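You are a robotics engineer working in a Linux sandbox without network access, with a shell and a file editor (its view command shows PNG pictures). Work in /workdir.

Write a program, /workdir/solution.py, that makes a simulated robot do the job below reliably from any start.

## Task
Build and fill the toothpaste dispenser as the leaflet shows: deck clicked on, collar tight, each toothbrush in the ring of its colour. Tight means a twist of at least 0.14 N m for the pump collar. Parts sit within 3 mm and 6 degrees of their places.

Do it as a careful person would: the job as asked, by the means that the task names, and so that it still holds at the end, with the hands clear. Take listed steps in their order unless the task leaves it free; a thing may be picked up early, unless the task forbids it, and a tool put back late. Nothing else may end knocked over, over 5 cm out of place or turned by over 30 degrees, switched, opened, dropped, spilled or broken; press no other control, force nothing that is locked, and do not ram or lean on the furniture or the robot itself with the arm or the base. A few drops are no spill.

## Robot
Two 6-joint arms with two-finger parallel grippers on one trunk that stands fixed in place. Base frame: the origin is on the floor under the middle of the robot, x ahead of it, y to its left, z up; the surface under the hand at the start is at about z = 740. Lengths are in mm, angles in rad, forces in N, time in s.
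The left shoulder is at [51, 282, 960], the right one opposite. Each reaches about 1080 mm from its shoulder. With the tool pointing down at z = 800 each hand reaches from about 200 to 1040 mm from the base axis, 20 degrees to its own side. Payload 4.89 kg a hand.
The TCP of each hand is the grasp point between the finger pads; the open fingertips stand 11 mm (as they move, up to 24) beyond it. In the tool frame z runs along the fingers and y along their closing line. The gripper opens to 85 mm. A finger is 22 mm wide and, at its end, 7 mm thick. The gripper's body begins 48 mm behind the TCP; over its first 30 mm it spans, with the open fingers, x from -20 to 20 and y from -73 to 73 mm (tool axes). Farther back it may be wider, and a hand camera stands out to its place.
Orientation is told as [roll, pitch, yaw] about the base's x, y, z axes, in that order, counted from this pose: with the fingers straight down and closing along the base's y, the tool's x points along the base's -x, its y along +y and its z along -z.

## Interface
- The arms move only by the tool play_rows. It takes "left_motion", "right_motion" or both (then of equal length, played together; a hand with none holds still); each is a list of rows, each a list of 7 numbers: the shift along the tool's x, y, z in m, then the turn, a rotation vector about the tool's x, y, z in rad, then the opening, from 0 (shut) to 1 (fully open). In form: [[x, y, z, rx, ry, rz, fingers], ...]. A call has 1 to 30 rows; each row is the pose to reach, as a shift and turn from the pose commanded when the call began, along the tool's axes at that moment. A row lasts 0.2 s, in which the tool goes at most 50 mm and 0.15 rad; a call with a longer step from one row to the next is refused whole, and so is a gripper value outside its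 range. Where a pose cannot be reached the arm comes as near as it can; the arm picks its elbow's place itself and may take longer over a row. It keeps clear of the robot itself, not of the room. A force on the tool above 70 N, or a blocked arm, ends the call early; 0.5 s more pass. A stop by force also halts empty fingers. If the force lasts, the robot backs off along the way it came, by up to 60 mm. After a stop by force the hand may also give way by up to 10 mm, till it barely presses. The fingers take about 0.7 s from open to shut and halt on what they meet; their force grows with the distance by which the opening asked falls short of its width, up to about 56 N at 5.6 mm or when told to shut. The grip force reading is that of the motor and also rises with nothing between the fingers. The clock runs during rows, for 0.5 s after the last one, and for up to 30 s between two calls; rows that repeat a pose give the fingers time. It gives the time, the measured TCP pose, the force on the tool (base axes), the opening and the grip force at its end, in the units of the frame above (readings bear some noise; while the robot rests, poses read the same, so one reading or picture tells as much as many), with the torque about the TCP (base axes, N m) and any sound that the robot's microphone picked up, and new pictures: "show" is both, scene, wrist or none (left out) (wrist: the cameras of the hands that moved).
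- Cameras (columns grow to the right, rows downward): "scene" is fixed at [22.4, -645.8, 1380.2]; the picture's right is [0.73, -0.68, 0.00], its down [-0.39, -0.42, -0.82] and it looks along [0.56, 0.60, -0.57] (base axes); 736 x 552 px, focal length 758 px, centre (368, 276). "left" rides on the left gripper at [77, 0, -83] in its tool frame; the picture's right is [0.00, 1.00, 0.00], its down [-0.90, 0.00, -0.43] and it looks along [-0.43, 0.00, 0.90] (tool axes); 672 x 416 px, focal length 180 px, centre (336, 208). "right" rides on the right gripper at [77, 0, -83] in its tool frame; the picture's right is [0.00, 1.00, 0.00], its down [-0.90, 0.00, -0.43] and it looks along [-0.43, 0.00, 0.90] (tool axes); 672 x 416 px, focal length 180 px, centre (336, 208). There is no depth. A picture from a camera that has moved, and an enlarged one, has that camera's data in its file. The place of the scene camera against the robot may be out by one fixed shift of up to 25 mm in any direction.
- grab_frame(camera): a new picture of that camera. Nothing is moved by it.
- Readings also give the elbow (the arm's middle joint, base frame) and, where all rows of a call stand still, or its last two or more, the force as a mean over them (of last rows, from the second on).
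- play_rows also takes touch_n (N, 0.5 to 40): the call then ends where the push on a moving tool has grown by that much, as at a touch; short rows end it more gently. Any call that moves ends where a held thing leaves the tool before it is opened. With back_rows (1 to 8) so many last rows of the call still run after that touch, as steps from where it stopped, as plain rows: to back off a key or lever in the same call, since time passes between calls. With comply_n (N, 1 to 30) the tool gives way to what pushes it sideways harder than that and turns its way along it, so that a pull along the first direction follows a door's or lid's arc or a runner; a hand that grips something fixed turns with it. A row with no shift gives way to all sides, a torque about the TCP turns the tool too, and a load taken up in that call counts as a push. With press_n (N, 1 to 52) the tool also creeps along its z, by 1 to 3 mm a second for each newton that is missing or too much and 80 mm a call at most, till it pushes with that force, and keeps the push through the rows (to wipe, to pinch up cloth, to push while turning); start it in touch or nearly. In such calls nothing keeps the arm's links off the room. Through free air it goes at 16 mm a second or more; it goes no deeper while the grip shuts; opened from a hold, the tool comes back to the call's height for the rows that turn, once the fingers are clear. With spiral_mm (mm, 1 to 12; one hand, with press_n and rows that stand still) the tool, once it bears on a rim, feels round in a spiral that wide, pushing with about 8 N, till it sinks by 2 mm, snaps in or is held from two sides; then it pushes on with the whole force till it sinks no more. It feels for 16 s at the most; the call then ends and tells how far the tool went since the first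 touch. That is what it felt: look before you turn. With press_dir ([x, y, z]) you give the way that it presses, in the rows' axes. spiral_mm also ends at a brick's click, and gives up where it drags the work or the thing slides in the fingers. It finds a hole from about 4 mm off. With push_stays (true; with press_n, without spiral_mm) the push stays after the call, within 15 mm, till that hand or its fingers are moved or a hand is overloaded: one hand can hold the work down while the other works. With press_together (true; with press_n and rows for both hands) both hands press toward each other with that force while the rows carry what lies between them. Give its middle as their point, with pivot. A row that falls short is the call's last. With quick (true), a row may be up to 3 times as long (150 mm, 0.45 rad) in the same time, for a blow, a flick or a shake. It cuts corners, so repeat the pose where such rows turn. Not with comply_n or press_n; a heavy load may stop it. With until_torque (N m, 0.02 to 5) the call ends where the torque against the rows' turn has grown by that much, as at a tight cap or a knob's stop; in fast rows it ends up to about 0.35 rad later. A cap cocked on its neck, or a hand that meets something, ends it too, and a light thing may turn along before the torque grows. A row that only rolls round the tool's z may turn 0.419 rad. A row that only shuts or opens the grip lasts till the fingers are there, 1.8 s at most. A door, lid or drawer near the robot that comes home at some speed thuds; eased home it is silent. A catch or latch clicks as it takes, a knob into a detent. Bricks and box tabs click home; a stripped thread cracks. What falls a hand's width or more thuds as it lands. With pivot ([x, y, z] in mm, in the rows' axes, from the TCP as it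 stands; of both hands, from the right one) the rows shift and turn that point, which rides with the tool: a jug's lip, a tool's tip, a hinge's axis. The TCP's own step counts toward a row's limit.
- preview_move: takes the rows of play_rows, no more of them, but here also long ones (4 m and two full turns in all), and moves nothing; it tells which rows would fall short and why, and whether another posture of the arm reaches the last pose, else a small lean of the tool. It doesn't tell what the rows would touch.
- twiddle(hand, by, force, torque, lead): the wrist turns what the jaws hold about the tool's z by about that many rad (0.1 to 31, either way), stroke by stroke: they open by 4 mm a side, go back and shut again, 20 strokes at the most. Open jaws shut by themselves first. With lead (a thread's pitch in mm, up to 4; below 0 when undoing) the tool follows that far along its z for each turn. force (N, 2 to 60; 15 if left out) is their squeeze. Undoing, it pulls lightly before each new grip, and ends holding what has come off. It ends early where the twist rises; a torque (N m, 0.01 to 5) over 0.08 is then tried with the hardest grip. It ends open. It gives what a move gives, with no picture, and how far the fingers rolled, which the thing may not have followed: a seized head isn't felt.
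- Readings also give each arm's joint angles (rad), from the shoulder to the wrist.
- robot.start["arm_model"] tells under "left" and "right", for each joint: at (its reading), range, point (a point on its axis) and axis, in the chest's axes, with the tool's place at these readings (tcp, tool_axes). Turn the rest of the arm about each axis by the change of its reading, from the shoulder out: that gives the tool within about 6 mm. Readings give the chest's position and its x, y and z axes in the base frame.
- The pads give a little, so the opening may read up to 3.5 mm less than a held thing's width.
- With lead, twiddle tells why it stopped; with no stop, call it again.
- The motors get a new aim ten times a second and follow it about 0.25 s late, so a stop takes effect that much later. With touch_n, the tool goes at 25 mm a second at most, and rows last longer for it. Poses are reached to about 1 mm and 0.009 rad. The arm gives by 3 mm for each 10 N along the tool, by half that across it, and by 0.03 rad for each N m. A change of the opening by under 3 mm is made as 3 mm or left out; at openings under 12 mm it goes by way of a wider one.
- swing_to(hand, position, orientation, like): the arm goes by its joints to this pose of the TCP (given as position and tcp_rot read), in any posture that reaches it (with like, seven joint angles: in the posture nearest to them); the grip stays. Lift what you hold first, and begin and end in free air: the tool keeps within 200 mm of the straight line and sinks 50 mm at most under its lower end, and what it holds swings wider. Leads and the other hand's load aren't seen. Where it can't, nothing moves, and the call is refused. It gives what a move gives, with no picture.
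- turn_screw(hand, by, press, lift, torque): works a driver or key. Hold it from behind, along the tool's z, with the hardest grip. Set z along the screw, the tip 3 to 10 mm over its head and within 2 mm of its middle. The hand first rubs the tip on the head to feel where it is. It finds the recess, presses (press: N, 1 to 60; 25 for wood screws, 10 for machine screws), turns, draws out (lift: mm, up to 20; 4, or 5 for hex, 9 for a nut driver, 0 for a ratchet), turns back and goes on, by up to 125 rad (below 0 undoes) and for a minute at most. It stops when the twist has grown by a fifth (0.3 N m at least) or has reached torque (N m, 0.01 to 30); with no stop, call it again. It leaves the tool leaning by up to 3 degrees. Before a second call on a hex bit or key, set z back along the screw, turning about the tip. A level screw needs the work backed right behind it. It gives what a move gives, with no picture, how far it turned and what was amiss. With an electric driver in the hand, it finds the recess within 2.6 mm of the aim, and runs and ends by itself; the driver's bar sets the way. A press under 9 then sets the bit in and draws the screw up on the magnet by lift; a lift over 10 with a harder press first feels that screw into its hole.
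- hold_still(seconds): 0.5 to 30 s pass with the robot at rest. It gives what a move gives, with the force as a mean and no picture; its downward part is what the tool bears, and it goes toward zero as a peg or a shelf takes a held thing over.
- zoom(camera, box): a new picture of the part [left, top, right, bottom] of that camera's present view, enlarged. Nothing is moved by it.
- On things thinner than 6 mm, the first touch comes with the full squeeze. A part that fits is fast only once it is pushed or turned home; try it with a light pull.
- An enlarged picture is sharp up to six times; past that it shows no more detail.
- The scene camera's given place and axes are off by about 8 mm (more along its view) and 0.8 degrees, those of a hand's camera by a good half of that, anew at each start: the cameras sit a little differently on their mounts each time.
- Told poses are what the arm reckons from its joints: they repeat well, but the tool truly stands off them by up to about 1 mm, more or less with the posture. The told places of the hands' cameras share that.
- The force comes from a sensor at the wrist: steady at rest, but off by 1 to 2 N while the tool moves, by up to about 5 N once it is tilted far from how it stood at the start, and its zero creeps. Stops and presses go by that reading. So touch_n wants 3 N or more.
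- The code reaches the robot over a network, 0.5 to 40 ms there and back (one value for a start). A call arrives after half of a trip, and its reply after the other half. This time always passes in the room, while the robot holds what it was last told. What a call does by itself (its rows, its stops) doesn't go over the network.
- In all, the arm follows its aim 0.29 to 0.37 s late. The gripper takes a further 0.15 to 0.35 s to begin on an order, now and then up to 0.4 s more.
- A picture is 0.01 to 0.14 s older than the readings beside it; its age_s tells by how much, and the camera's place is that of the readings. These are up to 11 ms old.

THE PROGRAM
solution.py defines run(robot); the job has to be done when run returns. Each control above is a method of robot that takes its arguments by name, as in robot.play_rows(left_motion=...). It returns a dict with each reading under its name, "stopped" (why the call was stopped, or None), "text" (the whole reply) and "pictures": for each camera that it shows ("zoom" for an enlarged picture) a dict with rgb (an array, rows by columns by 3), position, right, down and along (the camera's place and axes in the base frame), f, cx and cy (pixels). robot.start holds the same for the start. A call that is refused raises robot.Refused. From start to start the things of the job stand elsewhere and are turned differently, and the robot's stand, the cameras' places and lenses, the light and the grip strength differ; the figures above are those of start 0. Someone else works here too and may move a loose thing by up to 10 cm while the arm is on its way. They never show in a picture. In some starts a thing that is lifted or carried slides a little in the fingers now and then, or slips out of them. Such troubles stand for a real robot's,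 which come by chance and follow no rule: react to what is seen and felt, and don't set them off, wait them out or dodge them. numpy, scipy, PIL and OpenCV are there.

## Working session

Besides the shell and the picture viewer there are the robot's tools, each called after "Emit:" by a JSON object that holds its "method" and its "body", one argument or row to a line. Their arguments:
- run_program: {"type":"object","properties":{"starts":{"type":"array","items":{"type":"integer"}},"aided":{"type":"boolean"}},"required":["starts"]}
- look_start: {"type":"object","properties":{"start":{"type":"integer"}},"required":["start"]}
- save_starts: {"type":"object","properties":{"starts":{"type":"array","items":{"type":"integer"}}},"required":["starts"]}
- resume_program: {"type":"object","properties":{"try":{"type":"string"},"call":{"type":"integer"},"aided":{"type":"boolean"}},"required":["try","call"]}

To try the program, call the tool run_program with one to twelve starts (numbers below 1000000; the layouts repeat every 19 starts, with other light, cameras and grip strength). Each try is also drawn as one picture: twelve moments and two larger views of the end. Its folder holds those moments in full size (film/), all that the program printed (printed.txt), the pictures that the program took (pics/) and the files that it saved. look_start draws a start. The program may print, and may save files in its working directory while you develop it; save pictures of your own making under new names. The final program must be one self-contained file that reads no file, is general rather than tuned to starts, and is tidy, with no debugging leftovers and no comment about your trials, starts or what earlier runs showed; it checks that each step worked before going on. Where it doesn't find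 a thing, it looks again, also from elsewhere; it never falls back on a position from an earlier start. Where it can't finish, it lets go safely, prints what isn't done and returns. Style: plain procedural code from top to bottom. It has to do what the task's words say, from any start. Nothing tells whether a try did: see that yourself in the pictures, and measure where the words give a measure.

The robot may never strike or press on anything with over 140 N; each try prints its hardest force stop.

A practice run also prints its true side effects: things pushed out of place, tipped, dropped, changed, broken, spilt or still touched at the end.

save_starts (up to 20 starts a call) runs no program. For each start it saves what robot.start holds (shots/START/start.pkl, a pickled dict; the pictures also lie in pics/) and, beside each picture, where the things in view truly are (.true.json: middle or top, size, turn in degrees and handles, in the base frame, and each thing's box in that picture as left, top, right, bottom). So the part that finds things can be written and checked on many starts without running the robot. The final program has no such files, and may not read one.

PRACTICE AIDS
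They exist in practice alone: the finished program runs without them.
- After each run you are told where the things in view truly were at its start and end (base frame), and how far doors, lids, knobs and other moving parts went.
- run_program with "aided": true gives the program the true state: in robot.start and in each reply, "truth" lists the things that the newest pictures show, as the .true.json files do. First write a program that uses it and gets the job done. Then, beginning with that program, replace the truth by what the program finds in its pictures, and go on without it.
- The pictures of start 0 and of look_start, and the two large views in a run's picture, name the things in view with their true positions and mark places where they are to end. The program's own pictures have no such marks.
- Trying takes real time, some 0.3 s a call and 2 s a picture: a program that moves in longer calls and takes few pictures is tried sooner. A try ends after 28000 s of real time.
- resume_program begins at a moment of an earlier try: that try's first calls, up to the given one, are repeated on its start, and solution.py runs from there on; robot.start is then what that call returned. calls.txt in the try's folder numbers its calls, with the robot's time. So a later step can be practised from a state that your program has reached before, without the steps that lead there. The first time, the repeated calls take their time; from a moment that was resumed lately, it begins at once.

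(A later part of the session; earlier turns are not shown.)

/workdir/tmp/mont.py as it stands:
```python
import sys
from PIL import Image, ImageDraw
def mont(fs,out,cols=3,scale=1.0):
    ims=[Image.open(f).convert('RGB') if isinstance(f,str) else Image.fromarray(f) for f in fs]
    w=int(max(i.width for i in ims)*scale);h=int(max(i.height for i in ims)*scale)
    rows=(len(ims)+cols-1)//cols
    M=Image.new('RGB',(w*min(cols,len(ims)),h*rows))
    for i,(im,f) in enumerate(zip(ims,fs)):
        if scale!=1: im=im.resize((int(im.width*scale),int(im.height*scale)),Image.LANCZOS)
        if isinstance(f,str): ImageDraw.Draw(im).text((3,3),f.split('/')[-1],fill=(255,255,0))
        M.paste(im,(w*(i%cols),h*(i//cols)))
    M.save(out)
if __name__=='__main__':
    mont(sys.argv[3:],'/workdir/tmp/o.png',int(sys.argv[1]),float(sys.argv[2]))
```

```bash
cd /workdir; for s in 10 11 12 15; do echo "== $s"; grep -E '!!!|search#|identify|=== |TRAVEL' runs/026_start$s/log.txt | sed -n '19,$p' | sed 's/np.float64//g; s/  */ /g; s/ c[0-9]*\]/]/; s/\([0-9]\)\.[0-9]* /\1 /g4' | cut -c1-130 | awk '!/GAVE UP (soap holder|first|second|red|green|blue)/' | head -42; done
```

```text
== 10
[112s] === transfer pump left 0.5 54 [ -0. -0. 63 -180 0 -90 ] case
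[162s] !!! DROP pump [619.04 61.25 887.84]
[166s] TRAVEL FAILED left False [ 642.74 -16.57 842.39 -179 -0 83.26]
[181s] identify pump 0.25 [ 629.8 57.44 756 90 0 -107 ]
[208s] search#33 4 pump 0.45 spot [590.72 69.84] middle [590.97 69 756.59] [-40 88 121.79]
[208s] === transfer pump left 12.0 54 [ 0. 13.58 45 -180 -60 -90 ] None
[278s] === transfer pump left 0.5 54 [ -0. 0. 63 180 0 180 ] case
[342s] === transfer brush rest left 1.3 28 [ -0. -0. 56 -180 0 -90 ] case
[367s] !!! DROP brush rest [690.58 -8.2 865.07]
[370s] TRAVEL FAILED left False [ 697.15 -53.43 834.29 -179 -0 173.22]
[397s] identify brush rest 0.1 [677.58 1.42 754 90 -0 93.55]
[425s] search#57 4 brush rest 0.09 spot [690.99 -7.75] middle [684.61 -28 805.86] [ 20 27 -86.97]
[479s] search#61 4 brush rest 0.08 spot [704.52 3.09] middle [689.1 -3 775.93] [173 32 -96.62]
[546s] identify brush rest 0.08 [696.52 -45.66 740 0 0 -77.54]
[580s] search#73 4 brush rest 0.14 spot [696.52 -45.66] middle [688.23 -4 777.05] [-176 31 -86.09]
[654s] identify brush rest 0.08 [683.51 -38.54 740 0 0 -70.85]
[688s] search#85 4 brush rest 0.3 spot [683.51 -38.54] middle [691.4 -1 775.03] [-172 35 -82 ]
[688s] !!! GAVE UP brush rest
[688s] === transfer paddle left 0.0 74 [ -0. -0. 65 -180 0 -90 ] case
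[739s] !!! DROP paddle [607.17 66.83 868.6 ]
[742s] TRAVEL FAILED left False [606.72 -11.1 884.76 179 -0 173.11]
[756s] identify paddle 0.19 [ 494.87 120.53 742 90 0 -143.27]
[783s] search#95 4 paddle 0.48 spot [606.65 66.76] middle [607.78 74 769.11] [179 0 -94.99]
[783s] === transfer paddle left 14.3 65 [ -0. -21.67 57 180 45 -90 ] case
[853s] === transfer deck left 0.7 28 [ -3. 13. 44 180 0 180 ] None
[910s] !!! GAVE UP drawer
[910s] === transfer deck left 0.1 28 [ -3. 13. 44 180 0 180 ] case
[941s] !!! DROP deck [ 533.69 -72.6 1035.58]
[944s] TRAVEL FAILED left False [ 537.21 -76.28 910.99 -179 -0 83.27]
[968s] identify deck 0.07 [ 593.51 -135.07 740 0 0 178.92]
[1006s] search#119 4 deck 0.16 spot [533.64 -72.59] middle [540.93 -76 787 ] [ 34 0 -92 ]
[1072s] search#123 4 deck 0.09 spot [ 593.51 -135.07] middle [652.78 -93 808.72] [ -0 -1 -97.47]
[1141s] identify deck 0.06 [ 597.29 -117.91 740 0 0 -179.42]
[1193s] search#135 4 deck 0.14 spot [ 597.29 -117.91] middle [541.62 -76 774.43] [145 1 88.92]
[1270s] identify deck 0.06 [545.44 -85.53 740 0 0 -90.26]
[1318s] search#147 4 deck 0.15 spot [545.44 -85.53] middle [535.29 -79 784 ] [ 29 -0 -91.79]
[1318s] !!! GAVE UP deck
[1318s] === transfer collar left 3.8 60 [ -3.61 2.08 31 180 12 150 ] pump
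[1378s] identify collar 0.1 [468.62 149.19 759 90 0 -98.42]
[1406s] search#156 4 collar 0.55 spot [414.91 165.23] middle [448.49 223 749.64] [ -1 -0 121.25]
[1406s] === transfer collar left 5.3 60 [ -2.08 -3.61 31 -180 12 -120 ] pump
[1486s] !!! GAVE UP collar
== 11
[113s] === transfer pump right 0.7 54 [ 2.84 0. 63 180 12 0 ] case
[174s] !!! DROP pump [763.83 64.28 875.48]
[178s] TRAVEL FAILED right False [ 738.74 73.43 842.63 -179 12 -92.65]
[205s] identify pump 0.07 [ 803.74 -14.53 756 90 0 -100.31]
[231s] search#33 4 pump 0.18 spot [763.52 63.83] middle [771.63 -24 766.86] [ -98 -60 -148.03]
[282s] search#37 4 pump 0.32 spot [763.4 -7.18] middle [772.72 -25 766.07] [ 85 -21 29.58]
[282s] === transfer pump left 20.4 54 [ 0. 26.73 45 -180 75 90 ] None
[314s] === transfer deck left 3.5 28 [ -3. 13. 44 180 0 180 ] None
[367s] !!! GAVE UP pump
[367s] === transfer brush rest left 1.3 28 [ -0. -0. 56 -180 0 -90 ] case
[394s] !!! DROP brush rest [799.65 42.01 862.1 ]
[397s] TRAVEL FAILED left False [800.05 42.2 825.91 179 0 177.32]
[409s] identify brush rest 0.16 [802.97 43.27 740 0 0 -90.21]
[436s] search#53 4 brush rest 0.15 spot [800.17 42.01] middle [799.39 43 775.16] [ 0 2 86.14]
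[490s] search#57 4 brush rest 0.15 spot [802.97 43.27] middle [799.39 42 774.08] [-2 0 86.99]
[563s] identify brush rest 0.12 [767.75 45.96 754 90 0 94.55]
[596s] search#69 4 brush rest 0.15 spot [794.66 48.1 ] middle [799 43 775.29] [ -2 -2 -93.59]
[673s] identify brush rest 0.13 [802.14 44.88 740 0 0 -90.72]
[706s] search#81 4 brush rest 0.15 spot [802.14 44.88] middle [799.74 43 775.51] [ 0 3 86.48]
[706s] !!! GAVE UP brush rest
[706s] === transfer paddle left 0.1 74 [ -0. -0. 65 -180 0 -90 ] case
[755s] !!! DROP paddle [712.56 109.45 864.01]
[758s] TRAVEL FAILED left False [705.85 77.63 884.96 179 0 176.93]
[770s] identify paddle 0.01 [493.97 137.78 742 90 0 129.78]
[796s] search#91 4 paddle 0.32 spot [712.73 109.2 ] middle [705 79 776.75] [ 0 -0 -92.72]
[796s] === transfer brush rest left 1.4 28 [ -0. -0. 56 -180 0 -90 ] None
[832s] identify brush rest 0.16 [802.56 43.42 740 0 0 89.99]
[859s] search#99 4 brush rest 0.15 spot [800.17 42.01] middle [799.26 42 772.78] [ 2 -0 -92.89]
[913s] search#103 4 brush rest 0.16 spot [802.56 43.42] middle [799.72 44 775.93] [ 0 -3 -93.44]
[987s] identify brush rest 0.1 [806.11 54.29 740 0 0 80.97]
[1021s] search#115 4 brush rest 0.15 spot [806.11 54.29] middle [798.9 38 762.69] [171 -28 -89.92]
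[1100s] identify brush rest 0.09 [803.74 50.8 740 0 0 -96.65]
[1134s] search#127 4 brush rest 0.16 spot [803.74 50.8 ] middle [799 42 773.34] [-0 0 87.14]
[1134s] !!! GAVE UP paddle
[1134s] === transfer brush rest left 1.3 28 [ -0. -0. 56 -180 0 -90 ] None
[1178s] identify brush rest 0.17 [802.95 43.56 740 0 0 -90.23]
[1206s] search#135 4 brush rest 0.15 spot [800.17 42.01] middle [799.35 43 775.16] [ 0 -3 -93.63]
[1262s] search#139 4 brush rest 0.14 spot [802.95 43.56] middle [799.18 43 774.69] [ 2 -2 -93.28]
[1339s] identify brush rest 0.1 [806.04 54.28 740 0 0 85.01]
[1373s] search#151 4 brush rest 0.14 spot [806.04 54.28] middle [797.92 38 763.37] [169 -28 -90.19]
[1452s] identify brush rest 0.12 [801.33 51.04 740 0 0 89.21]
[1486s] search#163 4 brush rest 0.15 spot [801.33 51.04] middle [799.51 43 774.84] [ 0 -2 -93.65]
== 12
[114s] === transfer pump left 0.5 54 [ -0. -0. 63 180 0 90 ] case
[166s] !!! DROP pump [750.68 65.23 877.31]
[170s] TRAVEL FAILED left False [ 733.79 -3.93 842.43 -179 0 87.16]
[184s] identify pump 0.26 [751.53 64.94 740 0 0 114.73]
[210s] search#33 4 pump 0.35 spot [751.53 64.94] middle [751.11 64 781.47] [ -0 0 116.16]
[210s] === transfer pump left 4.0 46 [ -0. -0. 91 -180 0 -120 ] case
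[291s] === transfer brush rest left 0.5 28 [ -0. -0. 56 180 0 90 ] case
[315s] !!! DROP brush rest [804.87 32.4 865.13]
[320s] TRAVEL FAILED left False [ 793.64 -37.71 825.1 -179 -0 177 ]
[332s] identify brush rest 0.13 [ 835.24 20.9 754 90 0 -109.33]
[352s] search#51 3 brush rest 0.45 spot [804.51 32.47] middle [810.01 30 829.18] [-0 -0 70.55]
[352s] === transfer brush rest left 0.3 28 [ -0. -0. 56 -180 0 -90 ] case
[418s] === transfer paddle left 0.0 74 [ -0. -0. 65 -180 0 -90 ] case
[443s] !!! DROP paddle [687.21 85.47 872.06]
[447s] TRAVEL FAILED left False [ 698.52 -2.02 884.94 -179 -0 177.14]
[460s] identify paddle 0.52 [627.45 84.74 742 -90 0 -92.16]
[487s] search#70 4 paddle 0.48 spot [655.93 83.67] middle [655.72 84 742.72] [90 0 87.99]
[487s] === transfer deck left 1.0 28 [ -3. 13. 44 180 0 180 ] None
[558s] === transfer drawer left 1.8 36 [ -0. -48. 31 180 0 90 ] None
[607s] !!! GAVE UP paddle
[607s] === transfer drawer right 1.5 36 [ -0. -48. 31 180 0 90 ] case
[642s] identify drawer 0.44 [547.18 -25.41 770 180 0 -89.23]
[671s] search#88 4 drawer 0.36 spot [556.18 -25.29] middle [556.39 -28 754.26] [-0 -0 90.57]
[671s] === transfer drawer right 1.5 36 [ -0. -48. 31 180 0 90 ] case
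[722s] !!! DROP drawer [ 639.01 -136.17 850.38]
[726s] TRAVEL FAILED right False [ 599.84 -133.08 788.11 179 -0 -3 ]
[744s] identify drawer 0.38 [602.45 -90.41 770 180 0 65.19]
[772s] search#98 4 drawer 0.3 spot [594.28 -86.63] middle [592.83 -90 755.57] [179 4 65.51]
[772s] === transfer drawer right 91.1 78 [ -0. -8.51 6 0 -45 -90 ] None
[847s] === transfer drawer right 12.5 78 [ -0. -8.51 23 180 -45 90 ] None
[900s] === transfer drawer right 1.5 36 [ -0. -48. 31 180 0 90 ] case
[980s] === transfer deck left 0.1 28 [ -3. 13. 44 180 0 180 ] case
[1021s] !!! DROP deck [700.05 -10.97 972.86]
[1025s] TRAVEL FAILED left False [633.25 -72.85 910.2 179 -0 87.42]
[1051s] identify deck 0.07 [644.97 -41.76 740 0 0 -88 ]
[1085s] search#133 4 deck 0.08 spot [699.43 -10.47] middle [750.36 -80 808.23] [ 2 0 87.43]
[1146s] search#137 4 deck 0.14 spot [644.97 -41.76] middle [642.63 -37 762.86] [146 0 91.21]
[1218s] identify deck 0.07 [644.96 -27.54 740 0 0 -79.83]
[1262s] search#149 4 deck 0.1 spot [644.96 -27.54] middle [751.06 -80 808.72] [ -1 -1 -92.74]
[1339s] identify deck 0.07 [651.36 -32.79 740 0 0 -89.85]
[1383s] search#161 4 deck 0.15 spot [651.36 -32.79] middle [646.85 -31 772.04] [148 1 90.98]
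[1383s] !!! GAVE UP deck
== 15
[115s] === transfer pump left 0.5 54 [ -0. 0. 63 180 0 0 ] case
[166s] !!! DROP pump [723.81 43.96 880.03]
[169s] TRAVEL FAILED left False [ 735.34 25.4 842.69 -179 -0 82.01]
[184s] identify pump 0.14 [ 760.72 -139.25 756 90 0 170.29]
[211s] search#33 4 pump 0.08 spot [724.39 43.8 ] middle [765 -91 772.02] [ -4 -66 -78.25]
[267s] search#37 4 pump 0.21 spot [767.63 -98.84] middle [766.8 -97 762.83] [ 45 81 126.77]
[332s] identify pump 0.06 [779.57 -94.76 740 0 0 -1.85]
[370s] search#49 4 pump 0.16 spot [779.57 -94.76] middle [767.23 -98 762.57] [ 69 82 153.34]
[433s] identify pump 0.07 [778.61 -76.06 756 90 0 -48.83]
[470s] search#61 4 pump 0.29 spot [ 747.75 -103.05] middle [764.57 -98 767.22] [-89 -67 -12.92]
[470s] !!! GAVE UP pump
[470s] === transfer brush rest left 1.3 28 [ -0. -0. 56 -180 0 -90 ] case
[526s] identify brush rest 0.4 [968.36 237.11 740 0 0 -67 ]
[526s] === transfer brush rest left 2.0 28 [ -0. -2.83 56 -180 12 -90 ] case
[552s] !!! DROP brush rest [ 865.17 72.84 1004.63]
[555s] TRAVEL FAILED left False [ 789.32 -12.27 825.8 -179 11 172.14]
[568s] identify brush rest 0.36 [842.27 67.51 740 0 0 -93.36]
[568s] === transfer brush rest left 2.4 28 [ -0. -0. 56 -180 0 -90 ] case
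[670s] === transfer paddle left 0.1 74 [ -0. -0. 65 -180 0 -90 ] case
[696s] !!! DROP paddle [695.94 119.95 869.62]
[699s] TRAVEL FAILED left False [702.95 32.56 885.48 179 0 170.53]
[713s] identify paddle 0.42 [760.77 136.79 742 -90 -0 33.53]
[738s] search#108 4 paddle 0.48 spot [745.03 160.54] middle [744.8 160 743 ] [ -91 -1 -146.32]
[738s] === transfer drawer right 51.2 36 [ -0. -48. 31 180 0 90 ] None
[815s] === transfer tube left 87.8 57 [ 0. 13.41 59 180 55 90 ] None
[871s] !!! GAVE UP paddle
[871s] === transfer deck right 0.5 28 [ -3. 13. 44 180 0 0 ] None
[932s] !!! GAVE UP drawer
[932s] === transfer deck left 0.3 28 [ -3. 13. 44 180 0 180 ] case
[973s] !!! DROP deck [613.69 -9.02 879.04]
[976s] TRAVEL FAILED left False [ 631.09 -29.7 910.52 -179 -0 80.76]
[1001s] identify deck 0.37 [ 612.38 -10.31 740 0 0 -101.35]
[1001s] === transfer deck right 0.2 28 [ -3. 13. 44 180 0 0 ] case
[1093s] !!! GAVE UP collar
[1093s] === transfer soap holder right 0.4 84 [ -0. -0. 24 -180 0 -90 ] deck
[1142s] === transfer soap right 0.2 74 [ -0. -0. 30 -180 0 -90 ] soap holder
[1172s] !!! DROP soap [ 754.41 -151.13 967.22]
[1175s] TRAVEL FAILED right False [716.14 -50.94 872.54 179 0 170.74]
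[1188s] identify soap 0.42 [ 832.43 -124.78 740 0 0 -57.09]
[1188s] !!! GAVE UP soap
[1188s] === transfer first beaker right 0.0 76 [ -0. -0. 82 -180 0 -90 ] deck
[1241s] === transfer second beaker right 0.0 76 [ 0. -0. 82 180 0 -30 ] deck
```

```bash
cd /workdir && cat > tmp/ev.sh <<'E'
#!/bin/bash
# tmp/ev.sh RUN FROMTIME N
grep -E '!!!|search#|identify|=== ' /workdir/runs/$1/log.txt | awk -v t=$2 '{x=$1; gsub(/[^0-9]/,"",x)} x+0>=t' | sed 's/np.float64//g; s/  */ /g; s/ c[0-9]*\]/]/; s/\[ /[/g; s/\([0-9][0-9]\)\.[0-9]*/\1/g; s/=== transfer \(.*\) \(left\|right\) \([0-9.]*\) .*\] /T \1 \2 \3 /' | cut -c1-110 | head -${3:-50}
E
chmod +x tmp/ev.sh; tmp/ev.sh 026_start15 1250 20; for s in 13 14 17 18; do echo == $s; tmp/ev.sh 026_start$s 300 60 | grep -v 'identify.* 0\.0'; done
```

```text
[1291s] !!! GAVE UP tube
[1291s] T red brush right 1.2 deck
[1340s] T yellow brush right 1.6 deck
[1364s] !!! DROP yellow brush [784 -2.41 964]
[1382s] identify yellow brush 0.36 [885 188 745 -0. 89 142]
[1422s] search#190 4 yellow brush 0.48 spot [813 246] middle [812 249 746] [87 78 -129]
[1422s] T collar left 50 None
[1497s] T paddle left 87 None
[1545s] !!! GAVE UP yellow brush
[1545s] T green brush right 0.1 deck
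[1610s] T blue brush right 1.3 deck
== 13
[350s] T deck right 0.4 None
[385s] identify deck 0.33 [611 29 740 0. 0. -93]
[385s] T deck left 0.5 None
[449s] === slide case left [6. 36 0. 0. 0. 4.]
[471s] T drawer left 1.5 case
[540s] T deck left 0.2 case
[633s] T collar left 1.3 pump
[657s] !!! DROP collar [784 -23 849]
[690s] identify collar 0.22 [820 -18 759 90 0. -80]
[708s] search#93 3 collar 0.18 spot [812 -19] middle [757 48 817] [173 -17 39 ]
[756s] search#97 4 collar 0.16 spot [785 -23] middle [753 -11 826] [-86 -8.38 1.78]
[818s] identify collar 0.15 [798 -27 759 90 0. 140]
[855s] search#109 4 collar 0.15 spot [804 -21] middle [759 -12 833 ] [-86 -6.45 1.63]
[914s] identify collar 0.17 [815 -19 759 90 -0. -82]
[946s] search#120 3 collar 0.15 spot [807 -20] middle [752 -10 834] [83 67 175]
[946s] !!! GAVE UP collar
[946s] T soap holder right 1.5 deck
[994s] !!! DROP soap holder [787 -83 963]
[1009s] identify soap holder 0.42 [846 -88 756 180 0. -27]
[1028s] search#129 3 soap holder 0.32 spot [846 -88] middle [846 -89 749] [-0.6 0.48 152]
[1028s] T soap holder right 11 None
[1097s] T soap holder right 1.3 deck
[1139s] T soap right 1.3 soap holder
[1167s] !!! DROP soap [760 -46 967 ]
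[1210s] search#153 4 soap 0.11 spot [760 -47] middle [754 -46 838] [78 -26 -85]
[1300s] search#165 4 soap 0.01 spot [610 417] middle [614 406 782] [80 1.1 -101]
[1364s] !!! GAVE UP soap
[1364s] T first beaker right 0.0 deck
[1396s] !!! DROP first beaker [688 -27 961]
[1435s] search#182 3 first beaker 0.04 spot [688 -27] middle [690 15 842] [-178 -75 -179]
[1549s] !!! GAVE UP first beaker
[1549s] T second beaker right 0.5 deck
[1582s] !!! DROP second beaker [777 -44 1043]
[1601s] identify second beaker 0.47 [876 198 761 86 0. -166]
[1639s] search#208 4 second beaker 0.46 spot [867 236] middle [869 234 764] [86 -23 -166]
[1639s] T second beaker left 4.4 deck
[1709s] !!! GAVE UP tube
[1709s] T red brush right 1.4 deck
[1757s] !!! DROP red brush [739 -178 1055]
[1778s] identify red brush 0.3 [644 -203 745 0. -89 94]
[1812s] search#227 4 red brush 0.13 spot [655 -296] middle [657 -294 746] [-43 -88 133]
[1872s] search#231 4 red brush 0.05 spot [740 -178] middle [773 -64 968] [165 -45 -68]
[1941s] identify red brush 0.25 [643 -204 745 -0. -89 94]
[1981s] search#243 4 red brush 0.24 spot [654 -296] middle [648 -290 747] [8.06 88 -77]
[2044s] identify red brush 0.25 [644 -203 745 -0. -89 95 ]
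[2084s] search#255 4 red brush 0.22 spot [654 -296] middle [648 -291 747] [-67 86 -153]
[2084s] !!! GAVE UP red brush
[2084s] !!! GAVE UP yellow brush
[2084s] !!! GAVE UP green brush
[2084s] !!! GAVE UP blue brush
== 14
[354s] === slide case left [-0. 12 0. 0. 0. 0.]
[374s] T drawer left 1.7 case
[437s] T deck right 0.3 case
[529s] T collar left 1.2 pump
[564s] !!! DROP collar [663 -54 866]
[593s] identify collar 0.13 [827 -293 759 90 0. 80]
[619s] search#91 4 collar 0.63 spot [664 -53] middle [676 -55 816] [-179 1.04 -137]
[619s] T collar right 9.8 None
[688s] T collar right 1.2 pump
[913s] T soap holder right 0.4 deck
[941s] !!! DROP soap holder [683 -102 965]
[958s] identify soap holder 0.14 [846 -381 765 90 0. -87]
[985s] search#118 4 soap holder 0.57 spot [684 -102] middle [664 -80 828] [-158 8.15 78]
[985s] T soap holder right 91 None
[1060s] T soap holder right 13 None
[1111s] T soap holder right 0.4 deck
[1152s] T soap right 0.1 soap holder
[1182s] !!! DROP soap [700 -135 968]
[1199s] identify soap 0.4 [798 -117 740 0. 0. 94]
[1199s] T soap right 0.3 soap holder
[1275s] T first beaker right 0.0 deck
[1306s] !!! DROP first beaker [634 -69 901]
[1355s] search#165 4 first beaker 0.04 spot [633 -68] middle [620 -49 843] [-101 -8.09 3.37]
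[1409s] search#169 4 first beaker 0.08 spot [869 -380] middle [916 -289 926] [-98 14 -179 ]
[1563s] search#189 4 first beaker 0.08 spot [869 -380] middle [917 -291 927 ] [-100 -1.62 -177]
[1563s] !!! GAVE UP first beaker
[1563s] T second beaker right 0.0 deck
[1616s] !!! DROP second beaker [677 -20 1000]
[1632s] identify second beaker 0.44 [694 216 761 86 0. -174]
[1668s] search#199 4 second beaker 0.48 spot [691 255] middle [689 255 764] [-78 69 16]
[1668s] T second beaker left 4.3 deck
[1740s] !!! GAVE UP tube
[1740s] T red brush right 1.1 deck
[1784s] !!! DROP red brush [664 -213 1050]
[1801s] identify red brush 0.31 [542 -237 745 -0. 89 -87]
[1829s] search#218 4 red brush 0.25 spot [544 -330] middle [550 -336 746] [-80 -82 173]
[1888s] search#222 4 red brush 0.03 spot [664 -213] middle [637 -106 934 ] [129 16 41]
[1957s] identify red brush 0.3 [543 -237 745 -0. 89 -87]
[2001s] search#234 4 red brush 0.27 spot [544 -330] middle [544 -321 743] [83 77 -3.94]
[2001s] T red brush right 12 deck
[2098s] T yellow brush right 3.7 deck
[2145s] T green brush right 14 deck
[2177s] !!! DROP green brush [614 -177 1026]
[2196s] identify green brush 0.26 [521 -228 745 0. -89 -14]
[2232s] search#268 4 green brush 0.14 spot [431 -208] middle [414 -202 745] [88 -7.07 -103]
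[2294s] search#272 4 green brush 0.03 spot [614 -176] middle [634 -106 926] [170 -37 -38]
[2367s] identify green brush 0.22 [522 -229 745 -0. 89 165]
[2399s] search#284 4 green brush 0.17 spot [431 -208] middle [430 -205 748] [85 -23 -103]
[2467s] identify green brush 0.24 [522 -229 745 0. -89 -14]
[2500s] search#296 4 green brush 0.26 spot [431 -208] middle [429 -205 745] [89 -1.4 -104]
[2500s] !!! GAVE UP green brush
[2500s] !!! GAVE UP blue brush
== 17
[304s] T deck left 0.3 None
[354s] T drawer left 2.0 case
[422s] T deck left 0.1 case
[504s] T collar left 1.2 pump
[530s] !!! DROP collar [634 169 853]
[580s] search#87 4 collar 0.15 spot [634 170] middle [634 169 824] [174 29 81]
[634s] search#91 4 collar 0.13 spot [454 222] middle [327 228 764] [-84 -2.59 90]
[770s] search#111 4 collar 0.14 spot [469 225] middle [637 138 815] [3.22 -4.03 -175]
[770s] !!! GAVE UP collar
[770s] T soap holder right 0.1 deck
[814s] !!! DROP soap holder [624 15 869]
[843s] identify soap holder 0.44 [523 -6.98 756 180 0. 75]
[871s] search#121 4 soap holder 0.63 spot [523 -6.98] middle [523 -6.63 748] [179 0.08 75]
[871s] !!! GAVE UP soap holder
[871s] !!! GAVE UP soap
[871s] T first beaker left 0.0 deck
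[918s] !!! DROP first beaker [787 39 874]
[933s] identify first beaker 0.35 [787 29 740 0. 0. -45]
[933s] T first beaker left 0.0 deck
[975s] T second beaker right 0.0 deck
[1006s] !!! DROP second beaker [655 -126 956]
[1023s] identify second beaker 0.36 [658 -232 761 86 0. 1.92]
[1049s] search#146 4 second beaker 0.4 spot [659 -271] middle [659 -271 764] [85 -6.87 2.48]
[1049s] T second beaker right 5.4 deck
[1117s] !!! GAVE UP tube
[1117s] T red brush right 0.7 deck
[1150s] !!! DROP red brush [707 121 1052]
[1182s] identify red brush 0.22 [593 170 745 -89 0. 136]
[1214s] search#165 4 red brush 0.24 spot [528 103] middle [520 91 746] [89 -81 -42]
[1281s] search#169 4 red brush 0.04 spot [708 121] middle [592 106 811] [-46 -1.14 -89]
[1359s] identify red brush 0.27 [591 170 745 0. -89 46]
[1392s] search#181 4 red brush 0.23 spot [529 101] middle [525 105 749] [-96 76 130]
[1466s] identify red brush 0.28 [592 170 745 0. -89 46 ]
[1499s] search#193 4 red brush 0.22 spot [529 101] middle [525 105 750] [-100 77 126]
[1499s] !!! GAVE UP red brush
[1499s] T soap right 50 None
[1578s] !!! GAVE UP yellow brush
[1578s] T green brush right 6.9 deck
[1606s] !!! DROP green brush [706 80 1108]
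[1635s] identify green brush 0.36 [859 45 745 0. -89 -86]
[1656s] search#206 3 green brush 0.14 spot [852 138] middle [854 126 745] [88 -2.65 -175]
[1700s] search#208 2 green brush 0.04 spot [706 79] middle [704 53 961] [-147 -21 -167]
== 18
[333s] T soap holder right 0.5 None
[383s] === slide case right [65 -0. 0. 0. 0. 0.]
[406s] T drawer left 1.6 case
[500s] T deck left 0.1 case
[584s] T collar left 1.2 pump
[612s] identify collar 0.19 [704 90 759 90 -0. 157]
[638s] search#95 4 collar 0.55 spot [730 23] middle [706 95 749] [0.51 -0.38 95]
[638s] T collar right 2.2 pump
[696s] !!! DROP collar [697 89 845]
[729s] identify collar 0.48 [705 102 740 0. 0. -71 ]
[729s] T collar right 2.2 pump
[992s] T soap holder right 8.2 deck
[1018s] !!! DROP soap holder [583 -41 863]
[1035s] identify soap holder 0.13 [814 -173 765 90 0. 174]
[1062s] search#126 4 soap holder 0.47 spot [583 -41] middle [579 -40 822 ] [179 -0.49 93]
[1062s] T soap holder right 93 None
[1137s] T soap holder left 13 None
[1199s] T soap holder left 0.4 deck
[1241s] T soap right 0.2 soap holder
[1276s] !!! DROP soap [620 -80 967]
[1293s] identify soap 0.31 [590 -192 740 0. 0. -87 ]
[1293s] T soap right 0.6 soap holder
[1668s] T soap left 1.8 soap holder
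[2029s] T soap right 3.6 soap holder
[2409s] T soap left 4.9 soap holder
[2784s] T soap right 13 soap holder
[3141s] T soap left 13 soap holder
[3506s] T soap right 15 soap holder
[3896s] T soap left 16 soap holder
[4268s] T soap right 24 soap holder
[4650s] T soap left 25 soap holder
[4998s] T soap right 27 soap holder
[5044s] identify soap 0.34 [593 -188 740 0. 0. -85]
[5044s] T soap right 27 soap holder
[5410s] T soap left 28 soap holder
[5444s] !!! GAVE UP soap
[5444s] T first beaker right 0.0 deck
[5474s] !!! DROP first beaker [644 -154 935 ]
[5491s] identify first beaker 0.33 [635 -185 761 86 0. 1.9 ]
[5519s] search#1302 4 first beaker 0.38 spot [636 -224] middle [638 -224 764 ] [86 -25 3.74]
[5519s] T soap right 0.4 None
[5563s] identify soap 0.28 [576 -191 740 0. 0. -99]
[5595s] search#1310 4 soap 0.4 spot [576 -191] middle [577 -193 752] [-4.14 0.45 79]
[5595s] T first beaker right 18 None
[5636s] T second beaker right 0.1 None
[5700s] T first beaker right 13 None
[5749s] T first beaker right 4.2 deck
[5802s] T second beaker right 0.0 deck
[5823s] !!! DROP second beaker [523 -154 959]
[5840s] identify second beaker 0.38 [428 -338 761 86 0. 62]
[5867s] search#1342 4 second beaker 0.45 spot [463 -355] middle [466 -357 764 ] [85 -6.6 63]
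[5867s] T second beaker right 4.1 deck
[5927s] T tube left 5.7 pump
[5969s] !!! DROP tube [621 92 907]
[5986s] identify tube 0.4 [603 280 763 97 0. -40]
[5986s] T tube left 5.5 pump
[6061s] T red brush right 0.4 deck
[6100s] !!! DROP red brush [656 52 1049]
[6131s] identify red brush 0.16 [790 -33 745 -0. 89 -154]
[6169s] search#1379 4 red brush 0.06 spot [656 52] middle [708 -49 796] [-60 -9.85 93]
```

```bash
cd /workdir && for d in runs/02[0-5]*; do [ -f $d/log.txt ] || continue; x=$(sed -n '/## checkpoint/,$p' $d/log.txt | grep -E 'identify|find_again|lost|found' | sed 's/np.float64//g; s/  */ /g; s/ c[0-9]*\]/]/' | awk '{printf "%s %s %s %s; ",$1,$2,$3,$4}' | cut -c1-200); echo "$d $(grep -c '## checkpoint' $d/log.txt): $x"; done
```

```text
runs/020_start2 1: 
runs/021_start2 5: 
runs/021_start7 9: [961s] identify deck 0.0; [961s] identify deck 0.0; [961s] identify deck 0.0; [964s] identify deck 0.0; [964s] identify deck 0.0; [964s] identify deck 0.0; [966s] identify deck 0.0; [966s] identify de
runs/022_start1 11: [1090s] identify tube 0.17; [1113s] identify tube 0.18; 
runs/022_start2 11: [923s] identify soap 0.39; [1094s] identify tube 0.29; [1129s] identify tube 0.29; [1164s] identify tube 0.28; [1201s] identify tube 0.27; [1237s] identify tube 0.28; [1277s] identify tube 0.28; [1317
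runs/022_start3 8: [836s] identify soap holder; [948s] identify soap 0.0; [986s] identify soap 0.0; [1029s] identify soap 0.06; 
runs/022_start4 11: [1095s] identify tube 0.32; [1125s] identify tube 0.29; [1156s] identify tube 0.32; [1188s] identify tube 0.31; [1220s] identify tube 0.29; [1253s] identify tube 0.32; [1284s] identify tube 0.32; [131
runs/022_start7 11: [341s] identify deck 0.25; [1033s] identify tube 0.18; [1054s] identify tube 0.18; [1084s] identify tube 0.25; 
runs/023_start7 1: [1088s] identify tube 0.02; [1138s] identify tube 0.03; [1188s] identify tube 0.03; 
runs/024_start7 5: 
runs/025_start0 15: 
runs/025_start13 4: 
runs/025_start14 1: [171s] identify pump 0.09; [217s] identify pump 0.07; [266s] identify pump 0.08; 
runs/025_start16 4: [405s] identify collar 0.56; 
runs/025_start5 11: [1018s] identify tube 0.44; [1048s] identify tube 0.46; [1077s] identify tube 0.45; [1110s] identify tube 0.45; [1139s] identify tube 0.46; [1172s] identify tube 0.46; [1206s] identify tube 0.45; [123
runs/025_start6 11: [1063s] identify soap 0.47; [1867s] identify tube 0.04; [1913s] identify tube 0.03; [1961s] identify tube 0.13; 
runs/025_start8 15: 
runs/025_start9 15: [583s] identify collar 0.48; 
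```

```bash
cd /workdir && awk '{x=$1; gsub(/[^0-9]/,"",x)} x+0>=1293 && x+0<1400' runs/026_start18/log.txt | sed 's/np.float64//g; s/  */ /g; s/ c[0-9]*\]/]/' | cut -c1-160 | head -40; grep -E 'soap holder' runs/026_start18/log.txt | awk '{x=$1; gsub(/[^0-9]/,"",x)} x+0>=1199 && x+0<1245' | sed 's/np.float64//g; s/  */ /g' | cut -c1-160
```

```text
[1293s] identify soap 0.31 [ 590.06 -192.71 740. 0. 0. -87.4 ]
[1293s] === transfer soap right 0.6 60 [ -0. 0. 33.03 180. 0. 0. ] soap holder
[1301s] fit#152 soap [0.73 0.74] d [ 1.93 -1.15 0. ] [ 0. 0. -0.14]
[1308s] lag right [-0.71 2.01 0.96]
[1311s] fit#153 soap [0.65 0.65] d [-0.01 0.08 0. ] [0. 0. 0.06]
[1314s] gripped soap 38.2 43.7 [-0.4 0.2 -0.3]
[1317s] fit#154 soap [0.48 0.5 ] d [ 0.53 0.11 -0.03] [-0.05 -0.11 -0.74]
[1322s] fit#155 deck [0.54] d [ 1.22 -2.4 0. ] [ 0. 0. -0.59]
[1322s] fit#156 soap holder [0.4] d [-0.33 -0.5 -0. ] [ 0.03 -0.02 -0.21]
[1322s] fit#157 soap [0.53 0.59] d [-0.28 -0.11 0.11] [ 0.27 -0.02 0.03]
[1322s] insert soap [-0. 0.] left 28.38 off [-0.8 2.22 28.38]
[1332s] > stopped in row 5 (right hand): touch
[1332s] fit#158 deck [0.53] d [-0.05 0.13 0. ] [0. 0. 0.01]
[1332s] fit#159 soap holder [0.37] d [-0.01 0.03 0.01] [ 0.01 -0.01 -0.03]
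[1332s] fit#160 soap [0.56 0.57] d [-0.05 0.08 0.09] [ 0.18 -0.08 0.12]
[1332s] insert soap [ 0. -0.] left 12.56 off [ 0.2 0.81 12.56]
[1343s] > stopped in row 5 (right hand): touch
[1343s] fit#161 deck [0.51] d [-0.27 0.04 0. ] [ 0. 0. -0.02]
[1343s] fit#162 soap holder [0.36] d [0.02 0.08 0.02] [ 0. -0. 0.06]
[1343s] fit#163 soap [0.55 0.57] d [-0.09 0.33 0.17] [ 0.23 -0.04 0.01]
[1343s] insert soap [-0.6 0. ] left 12.61 off [ 0.79 -0.17 12.61]
[1351s] > stopped in row 5 (right hand): touch
[1351s] fit#164 deck [0.51] d [0.03 0. 0. ] [0. 0. 0.]
[1351s] fit#165 soap holder [0.37] d [0.03 0.05 0.02] [ 0. -0. 0.04]
[1351s] fit#166 soap [0.56 0.56] d [ 0.04 -0.13 -0.01] [ 0.03 -0.03 -0.03]
[1351s] insert soap [ 0.44 -0.41] left 12.68 off [ 0.74 -0.24 12.68]
[1361s] > stopped in row 4 (right hand): touch
[1361s] fit#167 deck [0.53] d [ 0.08 -0.03 0. ] [0. 0. 0.04]
[1361s] fit#168 soap holder [0.39] d [-0. -0.01 -0. ] [ 0.01 -0.02 0.03]
[1361s] fit#169 soap [0.58 0.58] d [-0.03 -0.13 -0.04] [-0.03 -0.03 -0.02]
[1361s] insert soap [-0.05 0.6 ] left 12.64 off [-0.19 0.39 12.64]
[1369s] > stopped in row 5 (right hand): touch
[1369s] fit#170 deck [0.51] d [ 0.27 -0.12 0. ] [ 0. 0. -0.01]
[1369s] fit#171 soap holder [0.39] d [ 0.01 -0.01 -0. ] [ 0.02 -0.01 -0.07]
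[1369s] fit#172 soap [0.56 0.58] d [ 0.32 -0.13 -0.15] [-0.17 -0.02 -0.01]
[1369s] insert soap [-0.37 -0.48] left 12.69 off [ 0.64 -0.45 12.69]
[1380s] > stopped in row 5 (right hand): touch
[1380s] fit#173 deck [0.53] d [-0.14 0.34 0. ] [0. 0. 0.01]
[1380s] fit#174 soap holder [0.38] d [-0.07 0.03 0.01] [ 0.01 -0.01 -0.01]
[1380s] fit#175 soap [0.55 0.57] d [0.02 0.39 0.03] [ 0.02 -0.01 0.05]
[1199s c239] === transfer soap holder left 0.4 84 [ -0. -0. 24.65 180. 0. 90. ] deck
[1203s c240] fit#137 soap holder [0.23 0.23] d [-1.47 2.06 0. ] [ 0. -0. -0.3]
[1210s c242] fit#138 soap holder [0.39 0.3 ] d [-3.21 3.65 0. ] [ 0. -0. 0.11]
[1214s c242] gripped soap holder 61.9 43.2 [0. 0.3 0.5]
[1217s c243] fit#139 soap holder [0.33 0.35] d [ 0.15 0.34 -0.51] [-0.16 0.13 0.2 ]
[1223s c246] fit#141 soap holder [0.33 0.33] d [ 0.36 0.23 -0.11] [-0.04 -0.15 -0.11]
[1223s c246] insert soap holder [-0. 0.] left 21.95 off [ 0.59 -1.7 21.95]
[1233s c249] fit#143 soap holder [0.23 0.32] d [ 0. -0.12 -2.11] [ 0.08 -1.36 -0.22]
[1233s c249] insert soap holder [ 0. -0.] left 0.17 off [-0.03 -0.39 0.17]
[1241s c251] fit#145 soap holder [0.42 0.42] d [-0.34 -0.4 -0.08] [-0.01 -0.13 -0.22]
[1241s c251] placed soap holder 0.5354186369209681 0.25711891681349547
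[1241s c251] === transfer soap right 0.2 74 [ -0. -0. 30.85 180. 0. 90. ] soap holder
```

```bash
cd /workdir && cat tmp/v.sh; tmp/v.sh 026_start18 3 0.65 127 133 137 138 145 159
```

```text
#!/bin/bash
# tmp/v.sh RUN COLS SCALE n...
d=$1;c=$2;s=$3;shift 3;python3 /workdir/tmp/mont.py $c $s $(for n in "$@"; do printf "/workdir/runs/$d/v/%03d.jpg " $n; done)
```

View /workdir/tmp/o.png

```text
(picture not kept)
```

```bash
cd /workdir && python3 tmp/mont.py 1 0.5 runs/026_start10/v/057.jpg runs/026_start11/v/053.jpg runs/026_start15/v/037.jpg runs/026_start17/v/087.jpg runs/026_start13/v/097.jpg runs/026_start13/v/227.jpg
```

```text
(no output)
```

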